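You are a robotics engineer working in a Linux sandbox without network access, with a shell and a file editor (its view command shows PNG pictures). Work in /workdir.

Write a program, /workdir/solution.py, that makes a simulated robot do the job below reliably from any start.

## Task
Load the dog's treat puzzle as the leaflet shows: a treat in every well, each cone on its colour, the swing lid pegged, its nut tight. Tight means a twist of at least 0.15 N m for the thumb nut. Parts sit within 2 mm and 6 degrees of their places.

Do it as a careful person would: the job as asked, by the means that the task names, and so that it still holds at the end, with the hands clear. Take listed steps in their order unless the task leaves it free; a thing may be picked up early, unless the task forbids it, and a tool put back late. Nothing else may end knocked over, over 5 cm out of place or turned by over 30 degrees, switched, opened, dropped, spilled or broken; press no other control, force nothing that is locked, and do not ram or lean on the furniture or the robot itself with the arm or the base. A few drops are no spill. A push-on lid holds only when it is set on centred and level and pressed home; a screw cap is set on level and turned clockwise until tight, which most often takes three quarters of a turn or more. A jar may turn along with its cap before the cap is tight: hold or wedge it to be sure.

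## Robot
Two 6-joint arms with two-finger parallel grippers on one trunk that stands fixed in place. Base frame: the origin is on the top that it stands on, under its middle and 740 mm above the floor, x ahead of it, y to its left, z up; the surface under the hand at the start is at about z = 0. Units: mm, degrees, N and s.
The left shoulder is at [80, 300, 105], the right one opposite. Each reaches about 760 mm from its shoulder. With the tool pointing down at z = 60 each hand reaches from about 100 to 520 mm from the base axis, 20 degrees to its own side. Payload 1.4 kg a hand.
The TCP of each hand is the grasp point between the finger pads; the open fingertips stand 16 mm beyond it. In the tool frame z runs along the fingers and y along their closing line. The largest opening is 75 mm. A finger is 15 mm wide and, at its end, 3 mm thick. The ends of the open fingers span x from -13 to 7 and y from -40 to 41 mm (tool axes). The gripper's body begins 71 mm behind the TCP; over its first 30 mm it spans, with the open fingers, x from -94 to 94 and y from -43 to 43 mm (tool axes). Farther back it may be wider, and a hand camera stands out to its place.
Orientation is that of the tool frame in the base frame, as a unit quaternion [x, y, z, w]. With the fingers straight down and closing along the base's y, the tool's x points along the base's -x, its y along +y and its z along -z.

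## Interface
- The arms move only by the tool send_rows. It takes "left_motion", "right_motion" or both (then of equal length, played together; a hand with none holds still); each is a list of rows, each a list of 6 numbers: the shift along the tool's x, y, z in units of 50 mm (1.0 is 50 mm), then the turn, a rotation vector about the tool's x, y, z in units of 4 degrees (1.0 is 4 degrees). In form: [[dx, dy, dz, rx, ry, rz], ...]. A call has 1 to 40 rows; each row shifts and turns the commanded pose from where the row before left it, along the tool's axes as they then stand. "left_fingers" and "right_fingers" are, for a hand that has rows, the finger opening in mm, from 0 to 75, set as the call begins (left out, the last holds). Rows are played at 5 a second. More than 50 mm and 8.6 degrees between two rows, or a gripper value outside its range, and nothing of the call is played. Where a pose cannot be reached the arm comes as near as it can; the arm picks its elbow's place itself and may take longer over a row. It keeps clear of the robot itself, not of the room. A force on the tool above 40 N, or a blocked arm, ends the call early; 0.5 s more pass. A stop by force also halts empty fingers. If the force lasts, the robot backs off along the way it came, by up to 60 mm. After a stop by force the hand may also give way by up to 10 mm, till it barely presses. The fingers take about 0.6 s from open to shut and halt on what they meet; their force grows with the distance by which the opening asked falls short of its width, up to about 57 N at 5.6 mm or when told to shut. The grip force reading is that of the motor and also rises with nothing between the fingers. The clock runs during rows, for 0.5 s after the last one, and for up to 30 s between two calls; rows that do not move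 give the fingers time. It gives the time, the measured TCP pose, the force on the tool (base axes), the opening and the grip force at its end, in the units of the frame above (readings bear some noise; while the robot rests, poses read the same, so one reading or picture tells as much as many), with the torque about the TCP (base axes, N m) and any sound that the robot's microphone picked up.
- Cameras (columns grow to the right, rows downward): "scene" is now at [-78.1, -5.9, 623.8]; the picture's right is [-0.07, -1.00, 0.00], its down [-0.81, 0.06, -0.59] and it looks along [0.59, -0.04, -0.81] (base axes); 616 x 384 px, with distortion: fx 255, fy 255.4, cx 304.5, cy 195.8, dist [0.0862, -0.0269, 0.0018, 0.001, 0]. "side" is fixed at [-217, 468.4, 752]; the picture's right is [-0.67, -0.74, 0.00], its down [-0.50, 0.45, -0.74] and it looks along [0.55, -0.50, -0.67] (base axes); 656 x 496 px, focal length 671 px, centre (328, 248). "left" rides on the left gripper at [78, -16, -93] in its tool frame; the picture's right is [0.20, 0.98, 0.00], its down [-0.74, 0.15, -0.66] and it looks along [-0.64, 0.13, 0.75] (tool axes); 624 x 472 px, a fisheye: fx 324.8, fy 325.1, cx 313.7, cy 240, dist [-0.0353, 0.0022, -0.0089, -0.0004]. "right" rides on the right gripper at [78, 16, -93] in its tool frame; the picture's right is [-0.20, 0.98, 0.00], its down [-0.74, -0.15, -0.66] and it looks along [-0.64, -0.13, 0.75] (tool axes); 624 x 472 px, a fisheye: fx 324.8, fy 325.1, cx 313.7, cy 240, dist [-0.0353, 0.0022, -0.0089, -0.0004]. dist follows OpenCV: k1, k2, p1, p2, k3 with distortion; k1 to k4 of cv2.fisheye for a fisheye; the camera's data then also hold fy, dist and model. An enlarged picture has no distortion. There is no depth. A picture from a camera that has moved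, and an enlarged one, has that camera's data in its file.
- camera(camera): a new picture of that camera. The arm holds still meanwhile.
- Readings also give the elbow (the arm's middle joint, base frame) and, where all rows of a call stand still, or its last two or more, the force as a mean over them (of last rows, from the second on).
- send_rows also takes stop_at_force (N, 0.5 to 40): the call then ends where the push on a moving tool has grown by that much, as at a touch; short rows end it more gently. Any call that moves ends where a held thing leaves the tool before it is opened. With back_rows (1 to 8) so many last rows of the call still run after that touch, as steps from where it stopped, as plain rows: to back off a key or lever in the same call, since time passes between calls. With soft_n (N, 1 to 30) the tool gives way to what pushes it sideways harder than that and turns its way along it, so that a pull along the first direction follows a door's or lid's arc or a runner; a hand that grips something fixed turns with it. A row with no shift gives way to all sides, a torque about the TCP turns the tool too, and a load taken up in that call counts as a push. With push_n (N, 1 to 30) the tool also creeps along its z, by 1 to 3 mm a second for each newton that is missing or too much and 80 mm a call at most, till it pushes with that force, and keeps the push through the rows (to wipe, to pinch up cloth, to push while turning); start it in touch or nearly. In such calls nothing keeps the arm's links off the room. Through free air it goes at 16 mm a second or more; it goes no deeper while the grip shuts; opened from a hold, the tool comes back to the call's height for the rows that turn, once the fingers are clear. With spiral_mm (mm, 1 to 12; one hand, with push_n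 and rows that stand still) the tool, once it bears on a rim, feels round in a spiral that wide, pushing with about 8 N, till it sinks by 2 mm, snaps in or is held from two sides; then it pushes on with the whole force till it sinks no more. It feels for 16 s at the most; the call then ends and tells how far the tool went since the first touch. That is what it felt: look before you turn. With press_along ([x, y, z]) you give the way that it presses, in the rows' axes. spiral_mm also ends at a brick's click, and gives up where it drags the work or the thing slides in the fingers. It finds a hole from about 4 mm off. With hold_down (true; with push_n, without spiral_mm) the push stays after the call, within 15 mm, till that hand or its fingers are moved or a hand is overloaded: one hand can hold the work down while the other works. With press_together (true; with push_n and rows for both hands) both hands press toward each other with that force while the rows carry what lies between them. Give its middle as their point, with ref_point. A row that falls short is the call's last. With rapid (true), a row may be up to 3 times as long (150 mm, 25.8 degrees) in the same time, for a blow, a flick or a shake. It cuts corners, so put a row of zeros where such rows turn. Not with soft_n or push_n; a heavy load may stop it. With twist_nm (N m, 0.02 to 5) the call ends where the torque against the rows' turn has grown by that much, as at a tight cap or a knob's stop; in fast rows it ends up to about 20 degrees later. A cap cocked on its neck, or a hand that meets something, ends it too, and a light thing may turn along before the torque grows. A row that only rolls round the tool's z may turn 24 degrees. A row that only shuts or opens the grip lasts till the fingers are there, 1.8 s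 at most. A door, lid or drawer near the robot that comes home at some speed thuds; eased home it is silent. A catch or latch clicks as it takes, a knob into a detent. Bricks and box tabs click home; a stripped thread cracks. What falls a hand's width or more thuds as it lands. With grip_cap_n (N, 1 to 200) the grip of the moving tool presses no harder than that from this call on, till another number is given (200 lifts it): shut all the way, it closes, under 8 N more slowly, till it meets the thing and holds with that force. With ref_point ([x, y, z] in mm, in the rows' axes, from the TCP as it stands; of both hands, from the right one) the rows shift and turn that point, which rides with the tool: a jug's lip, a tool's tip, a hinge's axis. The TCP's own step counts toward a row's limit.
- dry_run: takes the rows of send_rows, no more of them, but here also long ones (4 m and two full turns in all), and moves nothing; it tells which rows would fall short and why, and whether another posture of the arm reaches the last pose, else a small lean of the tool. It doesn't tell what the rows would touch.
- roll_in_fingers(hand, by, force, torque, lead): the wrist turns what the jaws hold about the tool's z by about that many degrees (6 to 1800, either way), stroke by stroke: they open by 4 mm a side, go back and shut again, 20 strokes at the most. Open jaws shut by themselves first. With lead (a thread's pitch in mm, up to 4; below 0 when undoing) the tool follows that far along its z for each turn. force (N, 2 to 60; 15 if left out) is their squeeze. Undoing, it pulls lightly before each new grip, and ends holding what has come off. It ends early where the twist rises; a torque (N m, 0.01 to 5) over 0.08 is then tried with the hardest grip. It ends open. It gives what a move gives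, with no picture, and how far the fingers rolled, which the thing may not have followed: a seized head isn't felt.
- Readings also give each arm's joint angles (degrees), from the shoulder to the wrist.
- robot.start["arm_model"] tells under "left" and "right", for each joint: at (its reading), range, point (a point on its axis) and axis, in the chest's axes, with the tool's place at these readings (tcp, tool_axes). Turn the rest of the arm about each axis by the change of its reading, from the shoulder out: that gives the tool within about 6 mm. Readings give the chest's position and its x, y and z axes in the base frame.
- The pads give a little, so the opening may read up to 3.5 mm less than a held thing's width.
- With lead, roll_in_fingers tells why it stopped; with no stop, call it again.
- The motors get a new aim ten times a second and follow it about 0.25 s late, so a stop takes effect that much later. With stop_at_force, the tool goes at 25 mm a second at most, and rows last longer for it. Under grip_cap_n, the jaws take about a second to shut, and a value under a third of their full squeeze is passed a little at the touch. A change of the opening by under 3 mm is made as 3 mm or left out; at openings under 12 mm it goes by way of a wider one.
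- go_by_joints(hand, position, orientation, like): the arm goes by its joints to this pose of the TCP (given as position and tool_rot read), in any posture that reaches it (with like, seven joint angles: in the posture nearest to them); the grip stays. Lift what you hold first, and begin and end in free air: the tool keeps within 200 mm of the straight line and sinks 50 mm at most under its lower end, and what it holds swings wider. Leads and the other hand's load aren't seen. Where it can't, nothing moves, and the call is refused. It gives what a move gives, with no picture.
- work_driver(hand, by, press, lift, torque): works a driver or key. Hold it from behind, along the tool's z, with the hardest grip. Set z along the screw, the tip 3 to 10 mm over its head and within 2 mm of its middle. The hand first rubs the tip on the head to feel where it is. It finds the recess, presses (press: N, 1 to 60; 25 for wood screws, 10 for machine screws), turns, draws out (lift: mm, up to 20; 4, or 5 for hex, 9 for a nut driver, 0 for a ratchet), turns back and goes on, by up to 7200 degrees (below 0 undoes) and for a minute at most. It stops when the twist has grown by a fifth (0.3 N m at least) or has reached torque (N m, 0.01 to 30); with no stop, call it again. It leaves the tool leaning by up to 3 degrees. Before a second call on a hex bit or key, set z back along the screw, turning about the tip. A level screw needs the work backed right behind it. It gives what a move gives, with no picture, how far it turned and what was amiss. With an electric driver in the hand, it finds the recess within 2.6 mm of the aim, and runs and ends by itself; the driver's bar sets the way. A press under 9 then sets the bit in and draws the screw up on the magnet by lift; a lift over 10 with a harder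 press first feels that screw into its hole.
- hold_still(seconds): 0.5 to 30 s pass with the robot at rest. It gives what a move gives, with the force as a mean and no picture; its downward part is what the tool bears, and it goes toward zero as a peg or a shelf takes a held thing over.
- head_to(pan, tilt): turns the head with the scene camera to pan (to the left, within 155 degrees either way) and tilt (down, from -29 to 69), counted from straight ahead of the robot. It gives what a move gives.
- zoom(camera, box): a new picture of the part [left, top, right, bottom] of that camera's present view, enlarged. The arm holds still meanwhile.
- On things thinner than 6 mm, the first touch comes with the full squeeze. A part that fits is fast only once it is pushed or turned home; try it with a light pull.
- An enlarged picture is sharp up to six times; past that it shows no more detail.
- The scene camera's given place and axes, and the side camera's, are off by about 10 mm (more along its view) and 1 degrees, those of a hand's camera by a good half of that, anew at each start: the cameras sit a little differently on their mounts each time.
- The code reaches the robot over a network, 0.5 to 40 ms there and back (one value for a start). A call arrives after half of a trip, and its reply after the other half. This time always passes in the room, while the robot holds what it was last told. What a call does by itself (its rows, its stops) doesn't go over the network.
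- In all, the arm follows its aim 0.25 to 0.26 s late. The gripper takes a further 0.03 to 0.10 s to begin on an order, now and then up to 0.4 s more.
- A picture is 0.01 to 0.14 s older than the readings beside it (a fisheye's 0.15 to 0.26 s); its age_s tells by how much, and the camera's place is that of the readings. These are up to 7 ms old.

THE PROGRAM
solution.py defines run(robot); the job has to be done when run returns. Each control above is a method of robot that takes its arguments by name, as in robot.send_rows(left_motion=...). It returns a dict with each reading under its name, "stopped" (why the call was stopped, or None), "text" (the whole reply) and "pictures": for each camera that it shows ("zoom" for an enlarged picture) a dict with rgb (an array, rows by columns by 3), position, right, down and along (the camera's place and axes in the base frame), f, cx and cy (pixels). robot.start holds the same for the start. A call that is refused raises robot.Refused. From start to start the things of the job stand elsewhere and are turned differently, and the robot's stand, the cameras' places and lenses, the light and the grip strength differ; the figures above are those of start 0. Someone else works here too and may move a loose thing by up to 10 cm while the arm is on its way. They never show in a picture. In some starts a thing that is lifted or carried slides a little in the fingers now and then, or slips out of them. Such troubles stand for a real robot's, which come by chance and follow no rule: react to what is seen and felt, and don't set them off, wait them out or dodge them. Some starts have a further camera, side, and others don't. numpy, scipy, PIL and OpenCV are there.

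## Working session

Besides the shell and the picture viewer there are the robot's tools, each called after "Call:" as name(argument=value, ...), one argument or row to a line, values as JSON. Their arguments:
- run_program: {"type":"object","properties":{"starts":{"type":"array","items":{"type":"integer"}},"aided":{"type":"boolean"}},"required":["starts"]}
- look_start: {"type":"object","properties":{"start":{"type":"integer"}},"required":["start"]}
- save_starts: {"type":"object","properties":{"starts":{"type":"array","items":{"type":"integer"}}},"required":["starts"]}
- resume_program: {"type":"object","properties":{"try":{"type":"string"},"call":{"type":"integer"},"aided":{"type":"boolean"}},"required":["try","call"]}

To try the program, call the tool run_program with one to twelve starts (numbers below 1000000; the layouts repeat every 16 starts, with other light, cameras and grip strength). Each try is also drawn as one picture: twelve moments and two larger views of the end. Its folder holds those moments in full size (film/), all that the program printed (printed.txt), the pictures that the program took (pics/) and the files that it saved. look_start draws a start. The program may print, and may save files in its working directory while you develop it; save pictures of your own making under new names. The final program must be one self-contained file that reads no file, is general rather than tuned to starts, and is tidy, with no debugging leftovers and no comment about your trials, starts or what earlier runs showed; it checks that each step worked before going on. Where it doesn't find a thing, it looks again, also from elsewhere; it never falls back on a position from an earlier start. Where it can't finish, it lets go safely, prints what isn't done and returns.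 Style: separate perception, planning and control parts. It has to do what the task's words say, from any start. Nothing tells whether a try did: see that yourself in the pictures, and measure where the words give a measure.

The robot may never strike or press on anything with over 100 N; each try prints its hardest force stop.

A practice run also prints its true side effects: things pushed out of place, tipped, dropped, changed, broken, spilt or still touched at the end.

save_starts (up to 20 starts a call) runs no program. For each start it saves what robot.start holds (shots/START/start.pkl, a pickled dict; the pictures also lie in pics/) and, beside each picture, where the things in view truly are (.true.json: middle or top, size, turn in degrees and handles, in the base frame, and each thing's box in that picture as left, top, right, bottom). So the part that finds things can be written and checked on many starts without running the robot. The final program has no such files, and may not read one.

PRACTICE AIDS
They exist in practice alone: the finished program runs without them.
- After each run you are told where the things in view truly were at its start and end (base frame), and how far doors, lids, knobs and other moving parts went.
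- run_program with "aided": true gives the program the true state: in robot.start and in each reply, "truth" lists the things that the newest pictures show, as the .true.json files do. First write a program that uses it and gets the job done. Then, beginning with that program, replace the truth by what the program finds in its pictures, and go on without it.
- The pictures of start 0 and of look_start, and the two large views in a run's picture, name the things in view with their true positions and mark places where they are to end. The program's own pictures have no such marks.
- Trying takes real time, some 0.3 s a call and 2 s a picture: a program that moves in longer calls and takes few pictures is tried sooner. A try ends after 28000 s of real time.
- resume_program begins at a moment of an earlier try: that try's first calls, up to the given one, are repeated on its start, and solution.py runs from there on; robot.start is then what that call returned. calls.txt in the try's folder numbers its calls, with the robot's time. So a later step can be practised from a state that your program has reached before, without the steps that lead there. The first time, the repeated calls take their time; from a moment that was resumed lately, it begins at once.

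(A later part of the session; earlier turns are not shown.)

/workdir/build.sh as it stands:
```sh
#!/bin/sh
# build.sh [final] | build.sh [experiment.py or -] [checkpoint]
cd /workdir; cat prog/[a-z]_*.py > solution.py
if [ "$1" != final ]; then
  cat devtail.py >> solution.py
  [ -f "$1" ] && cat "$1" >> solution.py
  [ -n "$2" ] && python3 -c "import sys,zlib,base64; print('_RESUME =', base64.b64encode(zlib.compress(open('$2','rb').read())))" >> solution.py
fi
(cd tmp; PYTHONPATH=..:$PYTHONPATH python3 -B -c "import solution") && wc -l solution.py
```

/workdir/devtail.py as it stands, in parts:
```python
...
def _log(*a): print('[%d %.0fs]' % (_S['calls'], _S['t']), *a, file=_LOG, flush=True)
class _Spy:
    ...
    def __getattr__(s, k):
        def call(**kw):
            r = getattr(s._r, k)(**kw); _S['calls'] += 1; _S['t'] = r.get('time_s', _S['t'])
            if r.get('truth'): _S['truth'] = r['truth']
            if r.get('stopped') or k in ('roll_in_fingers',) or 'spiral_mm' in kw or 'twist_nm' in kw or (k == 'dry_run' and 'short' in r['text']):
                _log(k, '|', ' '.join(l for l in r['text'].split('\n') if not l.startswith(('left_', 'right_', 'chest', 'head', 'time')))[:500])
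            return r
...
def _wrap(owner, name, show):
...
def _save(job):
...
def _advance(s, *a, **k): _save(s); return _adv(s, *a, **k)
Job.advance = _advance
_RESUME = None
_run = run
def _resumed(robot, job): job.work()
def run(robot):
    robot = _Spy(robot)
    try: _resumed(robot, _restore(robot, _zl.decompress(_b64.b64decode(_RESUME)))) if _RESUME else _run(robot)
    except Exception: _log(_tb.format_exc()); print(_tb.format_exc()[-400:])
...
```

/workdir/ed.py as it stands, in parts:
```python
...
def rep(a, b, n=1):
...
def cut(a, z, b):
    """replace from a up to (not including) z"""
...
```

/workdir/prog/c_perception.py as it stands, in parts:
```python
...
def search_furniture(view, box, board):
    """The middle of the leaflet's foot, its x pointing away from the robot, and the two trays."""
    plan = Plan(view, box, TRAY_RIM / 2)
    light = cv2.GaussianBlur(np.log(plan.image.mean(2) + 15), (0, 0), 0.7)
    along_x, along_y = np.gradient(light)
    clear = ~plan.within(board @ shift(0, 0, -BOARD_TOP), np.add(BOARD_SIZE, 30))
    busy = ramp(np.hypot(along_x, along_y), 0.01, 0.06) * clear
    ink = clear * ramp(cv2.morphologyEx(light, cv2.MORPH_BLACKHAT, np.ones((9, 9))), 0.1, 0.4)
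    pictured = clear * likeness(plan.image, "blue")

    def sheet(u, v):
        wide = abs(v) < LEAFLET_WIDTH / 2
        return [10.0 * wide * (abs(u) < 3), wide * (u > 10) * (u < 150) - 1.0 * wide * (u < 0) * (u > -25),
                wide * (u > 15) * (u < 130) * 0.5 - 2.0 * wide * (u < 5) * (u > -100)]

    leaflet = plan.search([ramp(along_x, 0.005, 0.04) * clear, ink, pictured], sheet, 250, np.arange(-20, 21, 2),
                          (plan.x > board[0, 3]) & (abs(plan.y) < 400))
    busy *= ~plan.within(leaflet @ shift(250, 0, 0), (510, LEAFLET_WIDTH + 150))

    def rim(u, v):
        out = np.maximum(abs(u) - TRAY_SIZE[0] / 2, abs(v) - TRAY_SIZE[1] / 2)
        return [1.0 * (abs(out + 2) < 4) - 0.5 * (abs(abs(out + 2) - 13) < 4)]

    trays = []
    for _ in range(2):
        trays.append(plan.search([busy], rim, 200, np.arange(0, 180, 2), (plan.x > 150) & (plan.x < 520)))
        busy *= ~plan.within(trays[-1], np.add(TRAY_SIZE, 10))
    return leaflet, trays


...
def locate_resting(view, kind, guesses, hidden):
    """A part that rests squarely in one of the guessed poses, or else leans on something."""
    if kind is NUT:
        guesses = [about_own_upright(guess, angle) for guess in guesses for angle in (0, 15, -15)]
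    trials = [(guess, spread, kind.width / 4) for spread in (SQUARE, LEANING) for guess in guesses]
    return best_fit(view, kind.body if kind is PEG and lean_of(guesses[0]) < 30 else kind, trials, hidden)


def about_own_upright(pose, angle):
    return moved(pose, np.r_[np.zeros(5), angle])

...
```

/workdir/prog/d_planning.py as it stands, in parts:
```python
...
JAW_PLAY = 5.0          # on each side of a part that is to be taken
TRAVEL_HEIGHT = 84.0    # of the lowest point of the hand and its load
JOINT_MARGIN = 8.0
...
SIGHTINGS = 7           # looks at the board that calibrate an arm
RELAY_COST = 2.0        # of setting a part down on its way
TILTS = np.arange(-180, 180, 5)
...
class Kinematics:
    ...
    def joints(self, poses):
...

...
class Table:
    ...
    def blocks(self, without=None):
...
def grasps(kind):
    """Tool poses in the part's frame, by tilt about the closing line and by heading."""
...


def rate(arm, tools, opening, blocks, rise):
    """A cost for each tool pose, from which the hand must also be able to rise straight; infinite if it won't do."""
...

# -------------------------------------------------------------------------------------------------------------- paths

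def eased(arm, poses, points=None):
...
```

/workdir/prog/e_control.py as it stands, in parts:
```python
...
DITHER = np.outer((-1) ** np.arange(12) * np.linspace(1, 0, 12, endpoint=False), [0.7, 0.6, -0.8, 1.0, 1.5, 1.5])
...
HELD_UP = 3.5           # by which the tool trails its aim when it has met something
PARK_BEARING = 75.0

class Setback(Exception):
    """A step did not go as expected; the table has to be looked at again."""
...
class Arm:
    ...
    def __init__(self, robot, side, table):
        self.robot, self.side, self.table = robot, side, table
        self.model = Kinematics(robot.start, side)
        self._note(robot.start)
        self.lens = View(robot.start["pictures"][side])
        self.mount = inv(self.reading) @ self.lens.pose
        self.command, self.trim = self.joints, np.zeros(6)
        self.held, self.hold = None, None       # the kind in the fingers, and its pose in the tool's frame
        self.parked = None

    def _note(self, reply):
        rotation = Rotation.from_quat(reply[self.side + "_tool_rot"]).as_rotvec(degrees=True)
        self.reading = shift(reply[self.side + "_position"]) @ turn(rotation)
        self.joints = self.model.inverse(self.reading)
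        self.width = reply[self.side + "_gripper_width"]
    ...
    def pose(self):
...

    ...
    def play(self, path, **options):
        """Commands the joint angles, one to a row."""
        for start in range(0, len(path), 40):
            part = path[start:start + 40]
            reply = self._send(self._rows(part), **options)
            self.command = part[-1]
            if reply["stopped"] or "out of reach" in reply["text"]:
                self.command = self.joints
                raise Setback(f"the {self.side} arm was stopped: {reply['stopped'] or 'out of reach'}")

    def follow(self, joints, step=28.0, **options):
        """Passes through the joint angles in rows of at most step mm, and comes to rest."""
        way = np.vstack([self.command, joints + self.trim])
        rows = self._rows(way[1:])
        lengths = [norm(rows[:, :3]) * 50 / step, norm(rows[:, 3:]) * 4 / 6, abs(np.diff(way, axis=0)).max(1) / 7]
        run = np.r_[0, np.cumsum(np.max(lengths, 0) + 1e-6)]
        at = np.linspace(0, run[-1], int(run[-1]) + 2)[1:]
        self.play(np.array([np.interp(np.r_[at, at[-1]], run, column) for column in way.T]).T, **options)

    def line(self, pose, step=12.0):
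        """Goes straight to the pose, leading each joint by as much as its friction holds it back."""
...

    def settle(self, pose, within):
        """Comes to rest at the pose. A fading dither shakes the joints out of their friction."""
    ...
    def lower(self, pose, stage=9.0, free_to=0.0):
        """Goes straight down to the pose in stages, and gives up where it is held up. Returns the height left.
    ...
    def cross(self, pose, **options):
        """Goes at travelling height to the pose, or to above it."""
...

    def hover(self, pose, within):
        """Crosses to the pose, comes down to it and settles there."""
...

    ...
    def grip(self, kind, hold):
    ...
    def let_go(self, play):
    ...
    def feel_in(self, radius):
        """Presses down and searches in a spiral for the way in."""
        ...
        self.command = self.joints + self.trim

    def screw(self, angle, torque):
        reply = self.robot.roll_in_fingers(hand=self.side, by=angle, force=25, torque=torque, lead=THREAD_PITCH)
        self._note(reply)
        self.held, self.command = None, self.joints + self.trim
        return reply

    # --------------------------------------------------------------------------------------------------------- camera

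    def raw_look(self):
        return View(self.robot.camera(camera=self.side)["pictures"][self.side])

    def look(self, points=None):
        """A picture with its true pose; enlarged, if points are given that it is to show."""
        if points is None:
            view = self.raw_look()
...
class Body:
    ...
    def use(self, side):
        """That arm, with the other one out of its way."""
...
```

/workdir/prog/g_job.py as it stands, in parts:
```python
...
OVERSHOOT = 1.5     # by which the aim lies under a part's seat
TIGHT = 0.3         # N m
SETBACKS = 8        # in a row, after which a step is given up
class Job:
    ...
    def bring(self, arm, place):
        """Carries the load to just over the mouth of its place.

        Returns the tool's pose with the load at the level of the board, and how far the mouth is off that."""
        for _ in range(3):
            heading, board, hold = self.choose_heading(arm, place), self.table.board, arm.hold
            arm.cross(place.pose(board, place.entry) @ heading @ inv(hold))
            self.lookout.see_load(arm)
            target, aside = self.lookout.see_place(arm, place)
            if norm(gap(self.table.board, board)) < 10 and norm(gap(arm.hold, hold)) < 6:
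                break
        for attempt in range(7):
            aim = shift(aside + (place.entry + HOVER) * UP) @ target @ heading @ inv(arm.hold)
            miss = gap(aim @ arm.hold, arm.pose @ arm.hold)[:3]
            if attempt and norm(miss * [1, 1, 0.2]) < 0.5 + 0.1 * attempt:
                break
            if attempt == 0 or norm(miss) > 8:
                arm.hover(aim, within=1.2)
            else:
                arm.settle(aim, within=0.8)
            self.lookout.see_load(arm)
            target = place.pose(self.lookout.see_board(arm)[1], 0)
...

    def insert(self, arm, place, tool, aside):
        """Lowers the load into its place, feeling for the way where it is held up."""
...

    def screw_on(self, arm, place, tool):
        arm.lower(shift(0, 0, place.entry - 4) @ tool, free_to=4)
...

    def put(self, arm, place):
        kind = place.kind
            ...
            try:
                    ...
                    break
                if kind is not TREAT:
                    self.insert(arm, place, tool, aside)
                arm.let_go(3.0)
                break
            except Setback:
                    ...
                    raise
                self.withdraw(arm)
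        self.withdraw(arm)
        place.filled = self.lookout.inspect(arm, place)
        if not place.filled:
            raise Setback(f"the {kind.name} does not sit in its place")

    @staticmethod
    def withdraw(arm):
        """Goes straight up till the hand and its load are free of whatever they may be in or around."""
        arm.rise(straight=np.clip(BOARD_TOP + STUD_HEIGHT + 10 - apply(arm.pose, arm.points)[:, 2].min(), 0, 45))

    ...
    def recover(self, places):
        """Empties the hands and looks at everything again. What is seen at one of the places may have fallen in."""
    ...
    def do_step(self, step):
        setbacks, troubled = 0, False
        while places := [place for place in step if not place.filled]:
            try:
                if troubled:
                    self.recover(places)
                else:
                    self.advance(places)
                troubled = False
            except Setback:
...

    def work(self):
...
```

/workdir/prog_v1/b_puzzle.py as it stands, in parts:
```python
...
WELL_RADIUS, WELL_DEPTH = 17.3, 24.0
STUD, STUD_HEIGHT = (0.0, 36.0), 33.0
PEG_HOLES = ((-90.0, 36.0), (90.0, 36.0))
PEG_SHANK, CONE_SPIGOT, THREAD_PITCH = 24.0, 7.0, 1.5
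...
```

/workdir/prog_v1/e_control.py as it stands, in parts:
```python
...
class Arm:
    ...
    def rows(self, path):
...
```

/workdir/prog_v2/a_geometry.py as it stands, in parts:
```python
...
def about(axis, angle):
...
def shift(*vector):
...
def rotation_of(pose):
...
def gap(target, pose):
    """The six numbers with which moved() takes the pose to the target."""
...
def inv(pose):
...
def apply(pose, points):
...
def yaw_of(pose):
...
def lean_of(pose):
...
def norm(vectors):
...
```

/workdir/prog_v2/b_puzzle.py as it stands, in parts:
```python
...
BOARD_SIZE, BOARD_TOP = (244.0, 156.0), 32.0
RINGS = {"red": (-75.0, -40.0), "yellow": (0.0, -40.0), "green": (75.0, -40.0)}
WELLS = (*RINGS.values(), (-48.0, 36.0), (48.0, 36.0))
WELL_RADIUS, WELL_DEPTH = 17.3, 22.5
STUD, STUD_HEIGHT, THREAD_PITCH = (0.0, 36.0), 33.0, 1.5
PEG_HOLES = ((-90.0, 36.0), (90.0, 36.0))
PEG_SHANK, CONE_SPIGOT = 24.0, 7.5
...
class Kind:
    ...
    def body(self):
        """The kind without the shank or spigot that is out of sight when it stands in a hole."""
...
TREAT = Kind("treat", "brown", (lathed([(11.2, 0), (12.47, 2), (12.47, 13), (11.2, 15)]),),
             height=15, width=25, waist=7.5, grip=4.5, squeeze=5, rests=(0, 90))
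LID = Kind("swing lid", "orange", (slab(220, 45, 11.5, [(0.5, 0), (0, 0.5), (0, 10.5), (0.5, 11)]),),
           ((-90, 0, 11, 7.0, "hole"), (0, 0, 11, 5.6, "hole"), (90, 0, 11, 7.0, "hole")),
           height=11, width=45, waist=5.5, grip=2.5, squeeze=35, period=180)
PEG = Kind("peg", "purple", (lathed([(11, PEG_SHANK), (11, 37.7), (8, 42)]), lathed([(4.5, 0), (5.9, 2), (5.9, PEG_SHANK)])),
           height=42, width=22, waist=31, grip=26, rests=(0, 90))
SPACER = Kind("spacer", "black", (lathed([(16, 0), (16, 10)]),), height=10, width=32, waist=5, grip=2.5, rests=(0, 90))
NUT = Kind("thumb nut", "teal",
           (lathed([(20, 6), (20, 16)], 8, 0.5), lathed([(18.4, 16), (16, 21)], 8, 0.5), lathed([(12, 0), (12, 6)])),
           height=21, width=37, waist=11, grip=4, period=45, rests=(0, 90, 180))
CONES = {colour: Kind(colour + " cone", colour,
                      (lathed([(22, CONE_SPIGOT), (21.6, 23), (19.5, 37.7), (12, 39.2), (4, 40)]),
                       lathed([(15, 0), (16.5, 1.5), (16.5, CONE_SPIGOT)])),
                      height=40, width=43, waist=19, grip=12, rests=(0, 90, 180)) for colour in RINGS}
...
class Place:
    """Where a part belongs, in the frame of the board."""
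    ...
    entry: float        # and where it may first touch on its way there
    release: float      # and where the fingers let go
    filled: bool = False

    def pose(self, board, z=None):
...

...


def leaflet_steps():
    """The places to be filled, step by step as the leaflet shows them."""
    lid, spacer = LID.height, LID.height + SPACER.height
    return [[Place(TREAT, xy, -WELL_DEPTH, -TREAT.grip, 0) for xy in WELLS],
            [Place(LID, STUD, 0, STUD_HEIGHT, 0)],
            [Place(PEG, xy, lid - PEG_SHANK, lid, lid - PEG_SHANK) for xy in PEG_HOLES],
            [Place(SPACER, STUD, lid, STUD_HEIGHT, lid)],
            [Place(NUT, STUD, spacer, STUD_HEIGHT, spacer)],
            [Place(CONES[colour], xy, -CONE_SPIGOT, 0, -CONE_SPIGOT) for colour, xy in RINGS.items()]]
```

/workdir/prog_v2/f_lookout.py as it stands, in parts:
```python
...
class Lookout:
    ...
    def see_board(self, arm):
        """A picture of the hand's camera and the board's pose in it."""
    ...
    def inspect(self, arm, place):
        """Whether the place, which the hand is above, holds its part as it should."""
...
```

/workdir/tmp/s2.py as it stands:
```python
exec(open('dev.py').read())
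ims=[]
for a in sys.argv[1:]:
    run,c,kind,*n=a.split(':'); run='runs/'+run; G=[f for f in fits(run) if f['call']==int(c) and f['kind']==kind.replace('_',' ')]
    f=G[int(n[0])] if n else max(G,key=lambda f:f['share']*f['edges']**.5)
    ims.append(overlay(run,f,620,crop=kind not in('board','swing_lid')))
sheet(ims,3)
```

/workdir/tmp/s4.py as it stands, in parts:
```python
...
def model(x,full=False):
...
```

```bash
cd /workdir && PYTHONPATH=.:$PYTHONPATH python3 - <<'EOF'
from ed import *
# puzzle
rep("STUD, STUD_HEIGHT, THREAD_PITCH = (0.0, 36.0), 33.0, 1.5", "STUD, STUD_HEIGHT = (0.0, 36.0), 33.0\nTHREAD_START, THREAD_PITCH = 30.0, 1.5")
rep("height=21, width=37, waist=11, grip=4, period=45", "height=21, width=39.5, waist=11, grip=4, squeeze=45, period=45")
rep('''    release: float      # and where the fingers let go
    filled: bool = False
''', '''    leeway: float       # by which it may be off the middle as it goes in
    thread: float = 0.0     # by which it has then to be screwed down
    filled: bool = False

    @property
    def done(self):
        return self.filled and not self.thread

    @property
    def release(self):
        """The height at which the fingers let go. They don't fit into a well, so a treat falls the last bit."""
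        return 0.0 if self.kind is TREAT else self.seat
''')
cut('''    lid, spacer = LID.height, LID.height + SPACER.height''', None, '''    lid, spacer = LID.height, LID.height + SPACER.height
    return [[Place(TREAT, xy, -WELL_DEPTH, -TREAT.grip, 0.7) for xy in WELLS],
            [Place(LID, STUD, 0, STUD_HEIGHT, 0.6)],
            [Place(PEG, xy, lid - PEG_SHANK, lid, 0.9) for xy in PEG_HOLES],
            [Place(SPACER, STUD, lid, STUD_HEIGHT, 0.6)],
            [Place(NUT, STUD, THREAD_START, STUD_HEIGHT, 0.6, thread=THREAD_START - spacer)],
            [Place(CONES[colour], xy, -CONE_SPIGOT, 0, 0.9) for colour, xy in RINGS.items()]]


''')
# planning
rep("TRAVEL_HEIGHT = 84.0 ", "TRAVEL_HEIGHT = 92.0 ")
rep("RELAY_COST = 2.0 ", "NUT_PLAY = 7.0          # on each side of the nut while the hand turns back\nSTROKE_STEP = 5         # between the poses of a stroke\nRELAY_COST = 2.0 ")
rep('''# -------------------------------------------------------------------------------------------------------------- paths
''', '''def plan_stroke(arm, table, place, grasp, any_heading=False):
    """Tool poses in the nut's frame that turn it clockwise as far as the arm can, from the grasp or the best heading."""
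    ring = about("z", -np.arange(0, 360, STROKE_STEP)) @ grasp
    usable = np.isfinite(rate(arm, place.pose(table.board) @ ring, NUT.width + 2 * NUT_PLAY, table.blocks(), 15))
    runs = np.cumprod([np.roll(usable, -first) for first in range(len(ring) if any_heading else 1)], 1).sum(1)
    return np.roll(ring, -runs.argmax(), 0)[:runs.max()]


def plan_tightening(arms, table, place):
    """The arm and the stroke with which the nut is best screwed down."""
    options = [(side, plan_stroke(arm, table, place, grasp, any_heading=True), abs(tilt))
               for side, arm in arms.items() for tilt, grasp in zip(TILTS, grasps(NUT)[:, 0]) if abs(tilt) <= 40]
    return max(options, key=lambda option: len(option[1]) * (1 - option[2] / 60))[:2]


# -------------------------------------------------------------------------------------------------------------- paths
''')
# control
rep('''        """Commands the joint angles, one to a row."""''', '''        """Commands the joint angles, one to a row. True if that ended at a torque given among the options."""''')
rep('''                self.command = self.joints
                raise Setback(f"the {self.side} arm was stopped: {reply['stopped'] or 'out of reach'}")

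    def follow(self, joints, step=28.0, **options):
        """Passes through the joint angles in rows of at most step mm, and comes to rest."""''', '''                self.command, self.trim = self.joints, np.zeros(6)
                if "torque" in str(reply["stopped"]):
                    return True
                raise Setback(f"the {self.side} arm was stopped: {reply['stopped'] or 'out of reach'}")
        return False

    def follow(self, joints, step=28.0, swing=6.0, **options):
        """Passes through the joint angles in rows of at most step mm and swing degrees, and comes to rest."""''')
rep("norm(rows[:, 3:]) * 4 / 6, abs", "norm(rows[:, 3:]) * 4 / swing, abs")
rep("        self.play(np.array([np.interp(", "        return self.play(np.array([np.interp(")
cut('''    def screw(self, angle, torque):''', '''    # --------------------------------------------------------------------------------------------------------- camera''', '''    def _nearest(self, poses):
        return norm(rotation_of(inv(self.pose) @ poses)).argmin()

    def twist(self, stroke, torque, swing):
        """Turns on through a stroke, bearing down so that the work does not turn along. True if the torque is reached."""
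        pressing = shift(0, 0, -BEARING_DOWN) @ stroke[self._nearest(stroke):]
        self.line(pressing[0], step=4.0)
        if self.follow(self.model.joints(pressing), swing=swing, twist_nm=torque):
            return True
        self.line(stroke[-1], step=4.0)
        return False

    def turn_back(self, stroke):
        self.follow(self.model.joints(stroke[self._nearest(stroke)::-1]), swing=7.0)
        self.settle(stroke[0], within=1.2)

''')
rep("PARK_BEARING = 75.0", "BEARING_DOWN = 10.0     # by which the aim lies under the tool to make the soft arm press\nPARK_BEARING = 75.0")
# job
rep("TIGHT = 0.3         # N m", "SNUG, TIGHT = 0.25, 0.38    # N m at which the nut has met the spacer, and to which it is then drawn up")
rep("< 0.5 + 0.1 * attempt:", "< place.leeway + 0.1 * (attempt - 1):")
rep('''        for _ in range(2):
            if left > HELD_UP:
                arm.feel_in(3)''', '''        for limit in (0.6 * HELD_UP, HELD_UP):
            if left > limit:
                arm.feel_in(3)''')
cut('''    def screw_on(self, arm, place, tool):''', '''    def put(self''', '''    def start_thread(self, arm, place):
        home = shift(0, 0, place.seat) @ about("z", yaw_of(self.table.board))
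        home[:2, 3] = (arm.pose @ arm.hold)[:2, 3]
        stroke = plan_stroke(arm.model, self.table, place, inv(home) @ arm.pose)
        if len(stroke):
            arm.twist(home @ stroke, SNUG, swing=4.0)

''')
rep('''                if kind is NUT:
                    self.screw_on(arm, place, tool)
                    break
                if kind is not TREAT:
                    self.insert(arm, place, tool, aside)
                arm.let_go(3.0)
                break
''', '''                if kind is not TREAT:
                    self.insert(arm, place, tool, aside)
                break
''')
rep('''                self.withdraw(arm)
        self.withdraw(arm)
        place.filled''', '''                self.withdraw(arm)
        try:
            if place.thread:
                self.start_thread(arm, place)
        finally:
            arm.let_go(NUT_PLAY if place.thread else 3.0)
        self.withdraw(arm)
        place.filled''')
rep('''    @staticmethod
    def withdraw(arm):''', '''    def tighten(self, place):
        """Screws the nut down stroke by stroke till it meets the spacer, and draws it up."""
        home = replace(place, seat=place.seat - place.thread, thread=0.0)
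        side, stroke = plan_tightening(self.body.models, self.table, home)
        if len(stroke) < 5:
            raise Setback("no arm can turn the thumb nut")
        arm, above = self.body.use(side), shift(0, 0, place.thread + NUT.height + 4)
        arm.cross(above @ home.pose(self.table.board) @ stroke[0], opening=NUT.width + 2 * NUT_PLAY)
        for _ in range(2):
            arm.hover(above @ home.pose(self.lookout.see_board(arm)[1]) @ stroke[0], within=1.5)
        if arm.lower(home.pose(self.table.board) @ stroke[0], stage=12) > HELD_UP:
            raise Setback("the fingers met something beside the thumb nut")
        for _ in range(0, int(360 * (place.thread / THREAD_PITCH + 2)), STROKE_STEP * (len(stroke) - 1)):
            nut = home.pose(self.lookout.see_board(arm)[1])
            arm.turn_back(nut @ stroke)
            arm.grip(NUT, inv(arm.pose) @ nut)
            try:
                tight = arm.twist(nut @ stroke, SNUG, swing=6.0) and arm.twist(nut @ stroke, TIGHT, swing=1.5)
            finally:
                arm.let_go(NUT_PLAY)
            if tight:
                break
        self.withdraw(arm)
        if not tight or not self.lookout.inspect(arm, home):
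            raise Setback("the thumb nut is not tight")
        place.seat, place.thread = home.seat, home.thread

    @staticmethod
    def withdraw(arm):''')
rep("np.clip(BOARD_TOP + STUD_HEIGHT + 10 - apply(arm.pose, arm.points)[:, 2].min(), 0, 45)", "np.clip(TRAVEL_HEIGHT - 5 - apply(arm.pose, arm.points)[:, 2].min(), 0, 45)")
rep("[place for place in step if not place.filled]:", "[place for place in step if not place.done]:")
rep('''                    self.recover(places)
                else:''', '''                    self.recover(places)
                elif places[0].filled:
                    self.tighten(places[0])
                else:''')
rep("Job.advance = _advance\n", """Job.advance = _advance
_tig = Job.tighten
def _tighten(s, *a): _save(s); return _tig(s, *a)
Job.tighten = _tighten
_wrap(None, 'plan_tightening', lambda o, *a: '==== %s %d deg tilt %.0f' % (o[0], 5 * (len(o[1]) - 1), 180 - lean_of(o[1][0])))
_wrap(Arm, 'twist', lambda o, s, st, torque, swing: '%s %.2f at %d/%d %s F %s M %s' % (o, torque, s._nearest(st), len(st) - 1, gap(st[s._nearest(st)], s.pose), _S['reply'][s.side + '_ft_force'], _S['reply'][s.side + '_moment']))
""")
rep("            if r.get('truth')", "            if k == 'send_rows': _S['reply'] = r\n            if 'sound' in r['text'] or 'heard' in r['text']: _log('SOUND', [l for l in r['text'].split('\\n') if 'sound' in l or 'heard' in l])\n            if r.get('truth')")
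rep(" or 'twist_nm' in kw", "")
EOF
cat > exp/e14.py <<'EOF'

def _resumed(robot, job):
    fresh = leaflet_steps()
    for a, b in zip(sum(fresh, []), job.table.places): a.filled = b.filled
    job.steps = fresh; job.table.places = sum(fresh, [])
    job.work()
EOF
./build.sh exp/e14.py runs/018_start5/ck_400.pkl
```

```text
1885 solution.py
```

Call:
resume_program(
  try="runs/018_start5",
  call=400,
)

```text
start 5: the program ran to its end; ended at 1207 s after 315 calls; force stops 0; side effects: none; picture: runs/026_start5/film.png
truly, at the start (base frame, mm): puzzle board middle [281.0, -54.0, 33.0], turned -175.0 degrees; round dog treat middle [417.0, 345.0, 12.0], turned 96.0 degrees; round dog treat middle [202.0, 86.0, 8.0], turned -40.0 degrees; round dog treat middle [107.0, 99.0, 8.0], turned -34.0 degrees; round dog treat middle [315.0, 133.0, 12.0], turned 162.0 degrees; round dog treat middle [348.0, 213.0, 12.0], turned 70.0 degrees; red hiding cone middle [363.0, 332.0, 24.0], turned -10.0 degrees; yellow hiding cone middle [441.0, 255.0, 24.0], turned 44.0 degrees; green hiding cone middle [392.0, 126.0, 24.0], turned -63.0 degrees; swing lid middle [402.0, -351.0, 10.0], turned -93.0 degrees; spacer ring middle [336.0, -268.0, 9.0], turned -93.0 degrees; locking peg middle [296.0, -366.0, 25.0], turned -93.0 degrees; locking peg middle [293.0, -428.0, 25.0], turned -93.0 degrees; thumb nut middle [279.0, -244.0, 15.0], turned 163.0 degrees; treat puzzle parts tray middle [350.0, 235.0, 6.0], turned -90.0 degrees; treat puzzle parts tray middle [342.0, -348.0, 9.0], turned -93.0 degrees
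truly, at the end (base frame, mm): puzzle board middle [281.0, -54.0, 33.0], turned -175.0 degrees; round dog treat middle [201.0, -20.0, 17.0], turned -56.0 degrees; round dog treat middle [276.0, -14.0, 17.0], turned -16.0 degrees; round dog treat middle [353.0, -7.0, 17.0], turned -22.0 degrees; red hiding cone middle [352.0, -7.0, 45.0], turned 148.0 degrees; yellow hiding cone middle [277.0, -15.0, 45.0], turned -17.0 degrees; green hiding cone middle [202.0, -21.0, 45.0], turned -44.0 degrees; swing lid middle [285.0, -90.0, 38.0], turned 5.0 degrees; spacer ring middle [285.0, -90.0, 48.0], turned -57.0 degrees; locking peg middle [195.0, -98.0, 40.0], turned -26.0 degrees; locking peg middle [374.0, -82.0, 40.0], turned 7.0 degrees; thumb nut middle [285.0, -90.0, 63.0], turned 105.0 degrees; teal t-shirt middle [184.0, 546.0, 46.0], its own corners (two of the hem, then the upper outer ends) [[141.0, 448.0, 2.0], [160.0, 480.0, 1.0], [224.0, 450.0, 30.0], [209.0, 450.0, 4.0]], the middle of its top edge [205.0, 605.0, 79.0], 13% lying open; treat puzzle parts tray middle [342.0, -348.0, 9.0], turned -93.0 degrees; treat puzzle parts tray middle [350.0, 235.0, 6.0], turned -90.0 degrees
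```

```bash
cd /workdir && cut -c1-200 runs/026_start5/trace.txt | grep -vE "locate_board"; ls runs/026_start5/ck*
```

```text
[400 0s] plan_move ==== right thumb nut from [ 280.7 -247.9   22.5] to (0.0, 36.0) cost 21.5
[404 592s] locate_resting thumb nut q=0.95/122/1 [-0.6 -0.5 -0.4 -0.   0.  -0.9] at [ 274.9 -246.2    3.6] lean 0
[404 592s] plan_move ==== right thumb nut from [ 274.9 -246.2    3.6] to (0.0, 36.0) cost 1.3
[407 598s] locate_resting thumb nut q=0.89/117/30 [-0.  -1.6  0.4  0.   0.   9.4] at [ 274.3 -245.4    4.4] lean 0
[411 605s] settle [ 0.9 -0.3 -1.4  0.1  0.2  0.2] trim [-0.7  0.4  0.2 -0.8 -0.  -0.9]
[412 605s] locate_resting thumb nut q=0.96/103/1 [ 0.6  0.3 -0.3  0.  -0.   1. ] at [ 274.9 -245.1    4.1] lean 0
[415 608s] lower left 0.8 [-0.  -0.4]
[416 610s] grip width 38.5 hold [ 0.3 -0.  20.8] tilt 0 q [ 25.  -2. 129.  54.  91. -71.]
[421 616s] locate_held thumb nut q=0.89/81/7 [ 1.4  0.4 -0.6 -0.2 -0.2  0.1]
[426 625s] settle [ 0.2 -0.   0.3  0.  -0.1 -0. ] trim [-0.4  0.1  0.4 -0.7  0.1 -0.5]
[427 625s] locate_held thumb nut q=0.82/75/7 [ 0.1 -0.1 -0.  -0.1 -0.  -0.2]
[429 628s] settle [ 0.7  0.2 -0.5 -0.   0.  -0.1] trim [-0.4  0.3  0.3 -0.7  0.2 -0.4]
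[430 628s] locate_held thumb nut q=0.84/77/7 [-0.  -0.  -0.1 -0.   0.  -0. ]
[432 632s] settle [-0.1  0.3  0.9  0.2 -0.1  0.3] trim [-0.4  0.1  0.3 -0.7  0.1 -0.6]
[433 632s] locate_held thumb nut q=0.84/76/7 [-0.1  0.2 -0.  -0.1 -0.1 -0.1]
[435 636s] settle [ 0.   0.6 -0.2  0.   0.1  0.1] trim [-0.4  0.2  0.2 -0.7  0.  -0.7]
[436 636s] locate_held thumb nut q=0.82/75/7 [ 0.2  0.   0.1 -0.   0.1 -0.1]
[438 637s] lower left 5.0 [-0.7 -0.8]
[439 654s] send_rows | right joints allow a turn about the tool's z of: [130.0, -110.0] the right tool went since the first touch: [-0.3, -0.9, -2.7]
[440 655s] lower left 1.2 [0. 0.]
[445 659s] locate_placed thumb nut q=0.80/95/3 [ 0.2  0.  -0.1 -0.   0.   1.1]
[445 659s] inspect True
[445 659s] plan_tightening ==== right 235 deg tilt 0
[452 672s] settle [ 1.   0.3 -1.2 -0.3 -0.  -0.6] trim [-0.3  0.6  0.  -0.8  0.2 -0.1]
[456 677s] settle [ 0.4 -0.6  0.4  0.1  0.2 -0.1] trim [-0.5  0.6 -0.1 -0.6  0.  -0.3]
[459 681s] lower left -0.1 [-0.2  0.2]
[462 685s] settle [-0.3  0.8 -0.1 -0.1 -0.   0.1] trim [-0.4  0.7 -0.2 -0.5  0.1 -0.3]
[463 687s] grip width 38.2 hold [-0.5 -0.6 20.1] tilt 0 q [  51.    6.  109.   66.   91. -110.]
[467 699s] twist False 0.25 at 47/47 [-0.5  2.9  2.   0.2  0.5  0.3] F [-1.8, -2.5, -0.3] M [0.09, 0.0, 0.03]
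[471 712s] settle [ 1.   0.1  0.4  0.2 -0.1  0.1] trim [-0.5  0.7 -0.2 -0.7  0.1 -0.4]
[472 714s] grip width 38.2 hold [ 0.9 -0.5 19.6] tilt 0 q [  51.    6.  109.   66.   91. -110.]
[476 726s] twist False 0.25 at 47/47 [-1.4  3.6  2.3  0.5  0.9  0. ] F [-1.0, -2.7, 0.5] M [0.06, 0.0, 0.05]
[480 738s] settle [ 0.9 -0.2  0.4 -0.1  0.2 -0.1] trim [-0.7  0.9 -0.6 -0.4 -0.  -0.6]
[481 740s] grip width 38.5 hold [ 0.8 -0.1 19.6] tilt 0 q [  51.    6.  110.   66.   90. -110.]
[485 753s] twist False 0.25 at 47/47 [-1.4  3.3  2.1  0.4  0.4  0.3] F [-1.5, -1.9, -0.1] M [0.13, -0.21, 0.01]
[489 765s] settle [ 0.3  0.6 -0.   0.1 -0.1  0.3] trim [-0.7  0.9 -0.6 -0.5 -0.  -0.8]
[490 767s] grip width 38.9 hold [ 0.1 -0.8 20. ] tilt 0 q [  51.    6.  109.   66.   90. -110.]
[494 780s] twist False 0.25 at 47/47 [-0.9  3.   1.6 -0.1  0.4 -0.3] F [-2.3, -1.7, -1.9] M [0.16, -0.19, -0.01]
[498 792s] settle [-0.3 -0.4  0.1 -0.1 -0.   0.1] trim [-0.6  0.8 -0.5 -0.4  0.1 -0.8]
[499 794s] grip width 38.9 hold [-0.2  0.5 19.9] tilt 0 q [  51.    6.  109.   66.   90. -110.]
[503 807s] twist False 0.25 at 47/47 [-1.3  2.5  1.5 -0.1  0.4 -0.2] F [-1.5, -1.9, -0.1] M [0.19, -0.08, 0.05]
[507 819s] settle [ 0.6  1.   0.5  0.1  0.  -0. ] trim [-0.6  1.  -0.8 -0.3  0.  -0.8]
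[508 821s] grip width 38.9 hold [ 0.3 -1.2 19.5] tilt 0 q [  51.    6.  110.   66.   91. -110.]
[512 833s] twist False 0.25 at 47/47 [-1.2  2.7  2.2  0.3  0.3 -0.3] F [-1.9, -2.2, -0.8] M [0.3, -0.3, 0.01]
[516 846s] settle [-0.4  0.2  0.5 -0.   0.1 -0. ] trim [-0.6  1.  -0.9 -0.2  0.  -0.7]
[517 848s] grip width 38.5 hold [-0.4 -0.  19.5] tilt 0 q [  51.    6.  109.   66.   91. -110.]
[521 860s] twist False 0.25 at 47/47 [-1.2  1.7  1.6 -0.2  0.3 -0.2] F [-1.9, -3.3, -0.1] M [0.32, -0.28, 0.01]
[525 872s] settle [-0.4  0.3  0.9  0.   0.1  0.1] trim [-0.5  1.  -1.2  0.1 -0.1 -0.7]
[526 874s] grip width 38.2 hold [-0.6 -0.2 19.1] tilt 0 q [  51.    6.  109.   66.   91. -110.]
[530 886s] twist False 0.25 at 47/47 [-0.9  1.8  2.5  0.2  0.1 -0.3] F [-2.2, -2.8, 0.6] M [0.37, -0.53, 0.03]
[534 899s] settle [ 0.5 -0.5 -0.3 -0.2  0.1 -0.2] trim [-0.6  1.2 -1.3  0.2 -0.  -0.6]
[535 901s] grip width 37.8 hold [ 0.7  0.3 20.3] tilt 0 q [  51.    6.  109.   66.   90. -110.]
[539 915s] twist False 0.25 at 47/47 [-1.5  2.5  1.3  0.2  0.4  0.1] F [-1.1, -2.7, 0.0] M [0.25, -0.25, 0.0]
[543 927s] settle [-1.1 -0.2  0.5  0.1 -0.1 -0. ] trim [-0.5  0.9 -1.1  0.2 -0.  -0.4]
[544 930s] grip width 38.5 hold [-1.   0.5 19.6] tilt 0 q [  51.    6.  109.   66.   91. -110.]
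[546 934s] send_rows | right joints allow a turn about the tool's z of: [190.0, -50.0] stopped in row 9 (right hand): the torque grew by the amount asked; the commanded pose is now the measured one
[546 934s] twist True 0.25 at 9/47 [-1.5  0.2  0.7  0.   1.   0.1] F [1.3, -1.0, -0.8] M [0.09, -0.11, 0.05]
[548 937s] send_rows | right joints allow a turn about the tool's z of: [190.0, -50.0] stopped in row 4 (right hand): the torque grew by the amount asked; the commanded pose is now the measured one
[548 937s] twist True 0.38 at 9/47 [-1.4  0.2  0.8  0.1  1.1  1.1] F [0.4, 0.6, 0.3] M [0.0, 0.01, 0.03]
[553 941s] locate_placed thumb nut q=0.82/98/3 [  0.3   0.1   0.1  -0.   -0.  -12.3]
[553 941s] inspect True
[553 941s] plan_move ==== left yellow cone from [440. 253.  44.] to [160.  90.  22.] cost 44.4
[557 960s] locate_resting yellow cone q=0.91/124/6 [ 1.2 -0.   0.3  0.2 -4.  -0. ] at [443.7 253.7   4.3] lean 4
[557 960s] plan_move ==== left yellow cone from [443.7 253.7   4.3] to (0.0, -40.0) cost 1.4
[560 963s] locate_resting yellow cone q=0.91/138/1 [-0.2  0.  -1.4  0.  -0.   0. ] at [440.2 255.3   2.6] lean 0
[564 969s] settle [-0.7  1.8 -0.8  0.2  0.5  0.2] trim [-0.1  0.5 -0.5  0.3  0.1  0.1]
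[565 969s] locate_resting yellow cone q=0.86/130/2 [-0.  -0.7  0.8 -0.1 -0.1 -0. ] at [440.2 254.6   3.4] lean 0
[569 974s] lower left 0.5 [-0.6  0.1]
[570 976s] grip width 42.5 hold [ 0.5 -0.  28.5] tilt 0 q [ 8. 37. 77. 65. 92. -2.]
[576 983s] locate_held yellow cone q=0.95/91/1 [-0.   0.2 -1.5 -0.3 -0.  -0. ]
[581 993s] settle [-0.  -0.7  1.  -0.1  0.2 -0. ] trim [-0.3  0.6 -0.9  0.4 -0.1 -0. ]
[582 993s] locate_held yellow cone q=0.89/84/7 [ 0.  -0.   0.3 -0.1  0.5 -0. ]
[587 1006s] settle [ 0.5 -1.1  0.9 -0.2 -0.1 -0. ] trim [-0.3  0.7 -1.   0.4 -0.1 -0.1]
[588 1006s] locate_held yellow cone q=0.89/85/7 [-0.1  0.1 -0.1 -0.   0.2 -0. ]
[591 1013s] settle [ 0.3  0.3  0.1  0.2 -0.1 -0.4] trim [-0.3  0.7 -1.2  0.5 -0.1 -0.1]
[592 1013s] locate_held yellow cone q=0.82/79/7 [ 0.   0.1  0.  -0.1 -0.1  0. ]
[594 1017s] settle [0.5 0.2 0.  0.  0.2 0. ] trim [-0.4  0.9 -1.5  0.7 -0.3 -0.2]
[595 1017s] locate_held yellow cone q=0.83/79/7 [-0.1 -0.2 -0.   0.1 -0.  -0. ]
[598 1020s] lower left 1.1 [-0.3  0.7]
[603 1024s] locate_placed yellow cone q=0.87/130/1 [ 1.2 -0.6 -0.1  0.1 -0.   0. ]
[603 1024s] inspect True
[603 1024s] plan_move ==== left green cone from [390.3 125.   44. ] to [120.  90.  22.] cost 44.4
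[606 1038s] locate_resting green cone q=0.89/136/10 [ 0.1 -0.1 -0.4 -0.1 -0.1 -0. ] at [392.6 126.9   3.6] lean 0
[606 1038s] plan_move ==== left green cone from [392.6 126.9   3.6] to (75.0, -40.0) cost 1.3
[609 1045s] locate_resting green cone q=0.91/138/1 [-0.1 -0.4 -1.8 -0.1  0.1 -0. ] at [389.9 124.1   2.2] lean 0
[613 1051s] settle [-0.8 -1.1 -1.2  0.1 -0.1  0.2] trim [-0.2  1.  -1.3  0.5 -0.2  0.2]
[614 1051s] locate_resting green cone q=0.91/137/2 [ 0.3  0.2  1.6 -2.8 -0.5  0. ] at [390.2 124.2   3.8] lean 3
[618 1056s] lower left 0.5 [-0.2 -0.3]
[619 1059s] grip width 42.8 hold [-0.3 -0.  28.6] tilt 3 q [ 33.  27.  91.  59.  90. -57.]
[624 1064s] locate_held green cone q=0.86/83/7 [-0.8  0.3 -0.8 -0.1  0.5  0. ]
[629 1074s] settle [-0.3 -0.3  0.3 -0.1  0.   0.1] trim [-0.4  0.8 -1.2  0.4 -0.3 -0.1]
[630 1074s] locate_held green cone q=0.87/83/7 [ 0.1 -0.1  0.3 -0.   0.6  0. ]
[634 1084s] settle [-0.2 -0.7  0.7 -0.   0.1 -0.2] trim [-0.3  0.8 -1.5  0.6 -0.2 -0.1]
[635 1084s] locate_held green cone q=0.85/83/7 [ 0.1  0.   0.1 -0.   0.2  0. ]
[637 1088s] settle [ 0.4  0.1  1.1 -0.1  0.1  0.1] trim [-0.4  0.8 -1.5  0.7 -0.3 -0.1]
[638 1088s] locate_held green cone q=0.86/82/7 [-0.1 -0.2  0.1  0.1  0.  -0. ]
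[641 1090s] lower left 1.9 [-0.4  1. ]
[646 1095s] locate_placed green cone q=0.83/125/1 [ 0.5 -0.3 -0.1  0.  -0.  -0. ]
[646 1095s] inspect True
[646 1095s] plan_move ==== left red cone from [362.3 331.8  44. ] to [110.  50.  22.] cost 43.8
[649 1106s] locate_resting red cone q=0.97/140/6 [-0.5 -0.6 -3.8 -1.   0.9  0. ] at [361.2 331.8   0.2] lean 1
[649 1106s] plan_move ==== left red cone from [361.2 331.8   0.2] to (-75.0, -40.0) cost 1.6
[652 1113s] locate_resting red cone q=0.93/140/1 [-0.  -0.1 -1.4 -0.  -0.   0. ] at [362.7 333.3   2.6] lean 0
[658 1123s] settle [ 0.3 -0.3  0.9  0.1 -0.1 -0.2] trim [ 0.3  0.4 -0.5  0.3  0.1  0.6]
[659 1123s] locate_resting red cone q=0.89/135/2 [ 0.3 -0.6  0.8  0.1 -0.   0. ] at [363.  332.7   3.4] lean 0
[663 1128s] lower left 1.5 [-0.4 -0.1]
[664 1130s] grip width 42.5 hold [ 0.3  0.1 29.5] tilt 0 q [-12.  14. 110.  55.  93.  59.]
[670 1142s] locate_held red cone q=0.89/86/7 [ 0.5  0.2 -2.2 -0.1 -0.1  0. ]
[676 1154s] settle [ 0.2 -0.1  0.8 -0.2 -0.1 -0.1] trim [ 0.1 -0.2 -0.4  0.6 -0.1  0.5]
[677 1154s] locate_held red cone q=0.81/77/7 [ 0.2 -0.   0.4  0.   0.6 -0. ]
[679 1158s] settle [-0.5  0.   0.2  0.  -0.   0.1] trim [ 0.2 -0.3 -0.4  0.6 -0.   0.7]
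[680 1158s] locate_held red cone q=0.81/77/7 [-0.1 -0.   0.   0.1  0.  -0. ]
[682 1162s] settle [ 0.4  0.1  0.5 -0.1  0.   0. ] trim [ 0.1 -0.3 -0.4  0.6 -0.1  0.6]
[683 1162s] locate_held red cone q=0.82/78/7 [-0.2 -0.1 -0.1  0.  -0.1  0. ]
[686 1169s] settle [ 0.3  0.4  1.2 -0.1 -0.3 -0. ] trim [ 0.1 -0.3 -0.3  0.5  0.1  0.5]
[687 1169s] locate_held red cone q=0.81/78/7 [ 0.3  0.2  0.1 -0.1  0.3  0. ]
[689 1172s] settle [ 0.2 -0.4  0.  -0.2  0.1 -0.2] trim [ 0.  -0.3 -0.3  0.5 -0.1  0.2]
[690 1172s] locate_held red cone q=0.80/76/7 [-0.1 -0.1  0.   0.   0.  -0. ]
[692 1176s] settle [-0.5 -0.   0.7 -0.   0.   0.3] trim [ 0.1 -0.3 -0.5  0.6 -0.1  0.5]
[693 1176s] locate_held red cone q=0.84/81/7 [ 0.  -0.2  0.   0.1  0.1 -0. ]
[696 1179s] lower left 0.4 [-0.4  1. ]
[701 1183s] locate_placed red cone q=0.67/101/1 [ 0.5 -2.7 -0.  -0.   0.  -0. ]
[701 1183s] inspect False
[701 1183s] SETBACK the red cone does not sit in its place
[711 1192s] survey thumb nut(135,679|3.8|L89) thumb nut(97,492|3.0|L89) red cone(339,-8|0.0)
[714 1200s] locate_placed red cone q=0.85/127/1 [ 0.3 -0.9 -0.  -0.   0.  -0. ]
[714 1200s] inspect True
runs/026_start5/ck_400.pkl
runs/026_start5/ck_404.pkl
runs/026_start5/ck_445.pkl
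runs/026_start5/ck_553.pkl
runs/026_start5/ck_557.pkl
runs/026_start5/ck_603.pkl
runs/026_start5/ck_606.pkl
runs/026_start5/ck_646.pkl
runs/026_start5/ck_649.pkl
```

```bash
cd /workdir && PYTHONPATH=.:$PYTHONPATH python3 - <<'EOF'
from ed import *
rep('''        home = shift(0, 0, place.seat) @ about("z", yaw_of(self.table.board))
        home[:2, 3] = (arm.pose @ arm.hold)[:2, 3]
        stroke = plan_stroke(arm.model, self.table, place, inv(home) @ arm.pose)
        if len(stroke):
            arm.twist(home @ stroke, SNUG, swing=4.0)
''', '''        nut = place.pose(self.table.board)
        nut[:3, 3] = (arm.pose @ arm.hold)[:3, 3]
        stroke = plan_stroke(arm.model, self.table, place, inv(nut) @ arm.pose)
        if len(stroke):
            arm.twist(nut @ stroke, SNUG, swing=4.0)
''')
EOF
cat > exp/e15.py <<'EOF'

def _tr(job, tag):
    arm = job.body.arms['right']; arm.raw_look()
    _log(tag, [(t['centre'], t['yaw']) for t in _S.get('truth', []) if t['name'] in ('thumb nut', 'puzzle board')])
def _resumed(robot, job):
    arm = job.body.arms['right']; home = job.steps[4][0]
    q = arm.command.copy()
    for name, D in (('dither', DITHER), ('j23', DITHER * [0, 1, 1, 0, 0, 0]), ('j6', DITHER * [0, 0, 0, 0, 0, 1]), ('none', DITHER * 0)):
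        for k in range(6): arm.play(q + np.vstack([D, np.zeros((2, 6))]))
        arm.play(q + np.vstack([DITHER, np.zeros((2, 6))])); _log(name, (q - arm.trim - arm.joints) * 10, gap(arm.model.pose(q - arm.trim), arm.pose))
    side, stroke = plan_tightening(job.body.models, job.table, home)
    arm.hover(shift(0, 0, 30) @ home.pose(job.table.board) @ stroke[0], 1.5)
    nut = home.pose(job.lookout.see_board(arm)[1]); arm.hover(shift(0, 0, 30) @ nut @ stroke[0], 1.5); arm.lower(nut @ stroke[0]); arm.settle(nut @ stroke[0], 1)
    arm.grip(NUT, inv(arm.pose) @ nut); _tr(job, 'start')
    for t in (0.38, 0.5, 0.6, 0.7, 0.85, 1.0, 1.2):
        n = arm._nearest(nut @ stroke)
        arm.twist(nut @ stroke[:n + 7], t, 1.5); _tr(job, 'after %.2f' % t)
EOF
./build.sh exp/e15.py runs/026_start5/ck_553.pkl; PYTHONPATH=.:$PYTHONPATH python3 tmp/s2.py 026_start5:701:red_cone 026_start5:714:red_cone 026_start5:693:red_cone 026_start5:603:yellow_cone 026_start5:553:thumb_nut 026_start5:436:thumb_nut
```

```text
1896 solution.py
```

Call:
resume_program(
  try="runs/026_start5",
  call=553,
  aided=true,
)

```text
start 5: the program ran to its end; ended at 1099 s after 65 calls; force stops 0; side effects: none; picture: runs/027_start5/film.png
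truly, at the start (base frame, mm): puzzle board middle [281.0, -54.0, 33.0], turned -175.0 degrees; round dog treat middle [417.0, 345.0, 12.0], turned 96.0 degrees; round dog treat middle [202.0, 86.0, 8.0], turned -40.0 degrees; round dog treat middle [107.0, 99.0, 8.0], turned -34.0 degrees; round dog treat middle [315.0, 133.0, 12.0], turned 162.0 degrees; round dog treat middle [348.0, 213.0, 12.0], turned 70.0 degrees; red hiding cone middle [363.0, 332.0, 24.0], turned -10.0 degrees; yellow hiding cone middle [441.0, 255.0, 24.0], turned 44.0 degrees; green hiding cone middle [392.0, 126.0, 24.0], turned -63.0 degrees; swing lid middle [402.0, -351.0, 10.0], turned -93.0 degrees; spacer ring middle [336.0, -268.0, 9.0], turned -93.0 degrees; locking peg middle [296.0, -366.0, 25.0], turned -93.0 degrees; locking peg middle [293.0, -428.0, 25.0], turned -93.0 degrees; thumb nut middle [279.0, -244.0, 15.0], turned 163.0 degrees; treat puzzle parts tray middle [350.0, 235.0, 6.0], turned -90.0 degrees; treat puzzle parts tray middle [342.0, -348.0, 9.0], turned -93.0 degrees
truly, at the end (base frame, mm): puzzle board middle [282.0, -52.0, 33.0], turned -173.0 degrees; round dog treat middle [201.0, -20.0, 17.0], turned -55.0 degrees; round dog treat middle [276.0, -12.0, 17.0], turned -14.0 degrees; round dog treat middle [352.0, -4.0, 17.0], turned -20.0 degrees; red hiding cone middle [363.0, 332.0, 24.0], turned -10.0 degrees; yellow hiding cone middle [441.0, 255.0, 24.0], turned 44.0 degrees; green hiding cone middle [392.0, 126.0, 24.0], turned -63.0 degrees; swing lid middle [287.0, -87.0, 38.0], turned 6.0 degrees; spacer ring middle [286.0, -88.0, 48.0], turned -56.0 degrees; locking peg middle [197.0, -98.0, 40.0], turned -24.0 degrees; locking peg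 middle [375.0, -77.0, 40.0], turned 9.0 degrees; thumb nut middle [287.0, -88.0, 63.0], turned 75.0 degrees; teal t-shirt middle [184.0, 546.0, 46.0], its own corners (two of the hem, then the upper outer ends) [[141.0, 448.0, 2.0], [160.0, 480.0, 1.0], [224.0, 450.0, 30.0], [209.0, 450.0, 4.0]], the middle of its top edge [205.0, 605.0, 79.0], 13% lying open; treat puzzle leaflet middle [605.0, -56.0, 133.0], turned -91.0 degrees; treat puzzle parts tray middle [342.0, -348.0, 9.0], turned -93.0 degrees; treat puzzle parts tray middle [350.0, 235.0, 6.0], turned -90.0 degrees
ions)
           ~~~~~~~~~^^^^^^^^^^^^^^^^^^^^^^^^^^^^^^^^^^^^^^^^^^^^^^^^^^^^^^^^^^^^^^^^^^^^^^^^^^^^^^^^^^^^^^^^
  File "solution.py", line 1203, in play
    raise Setback(f"the {self.side} arm was stopped: {reply['stopped'] or 'out of reach'}")
<run_path>.Setback: the right arm was stopped: stopped in row 14 (right hand): the held thing left the tool; the commanded pose is now the measured one
```

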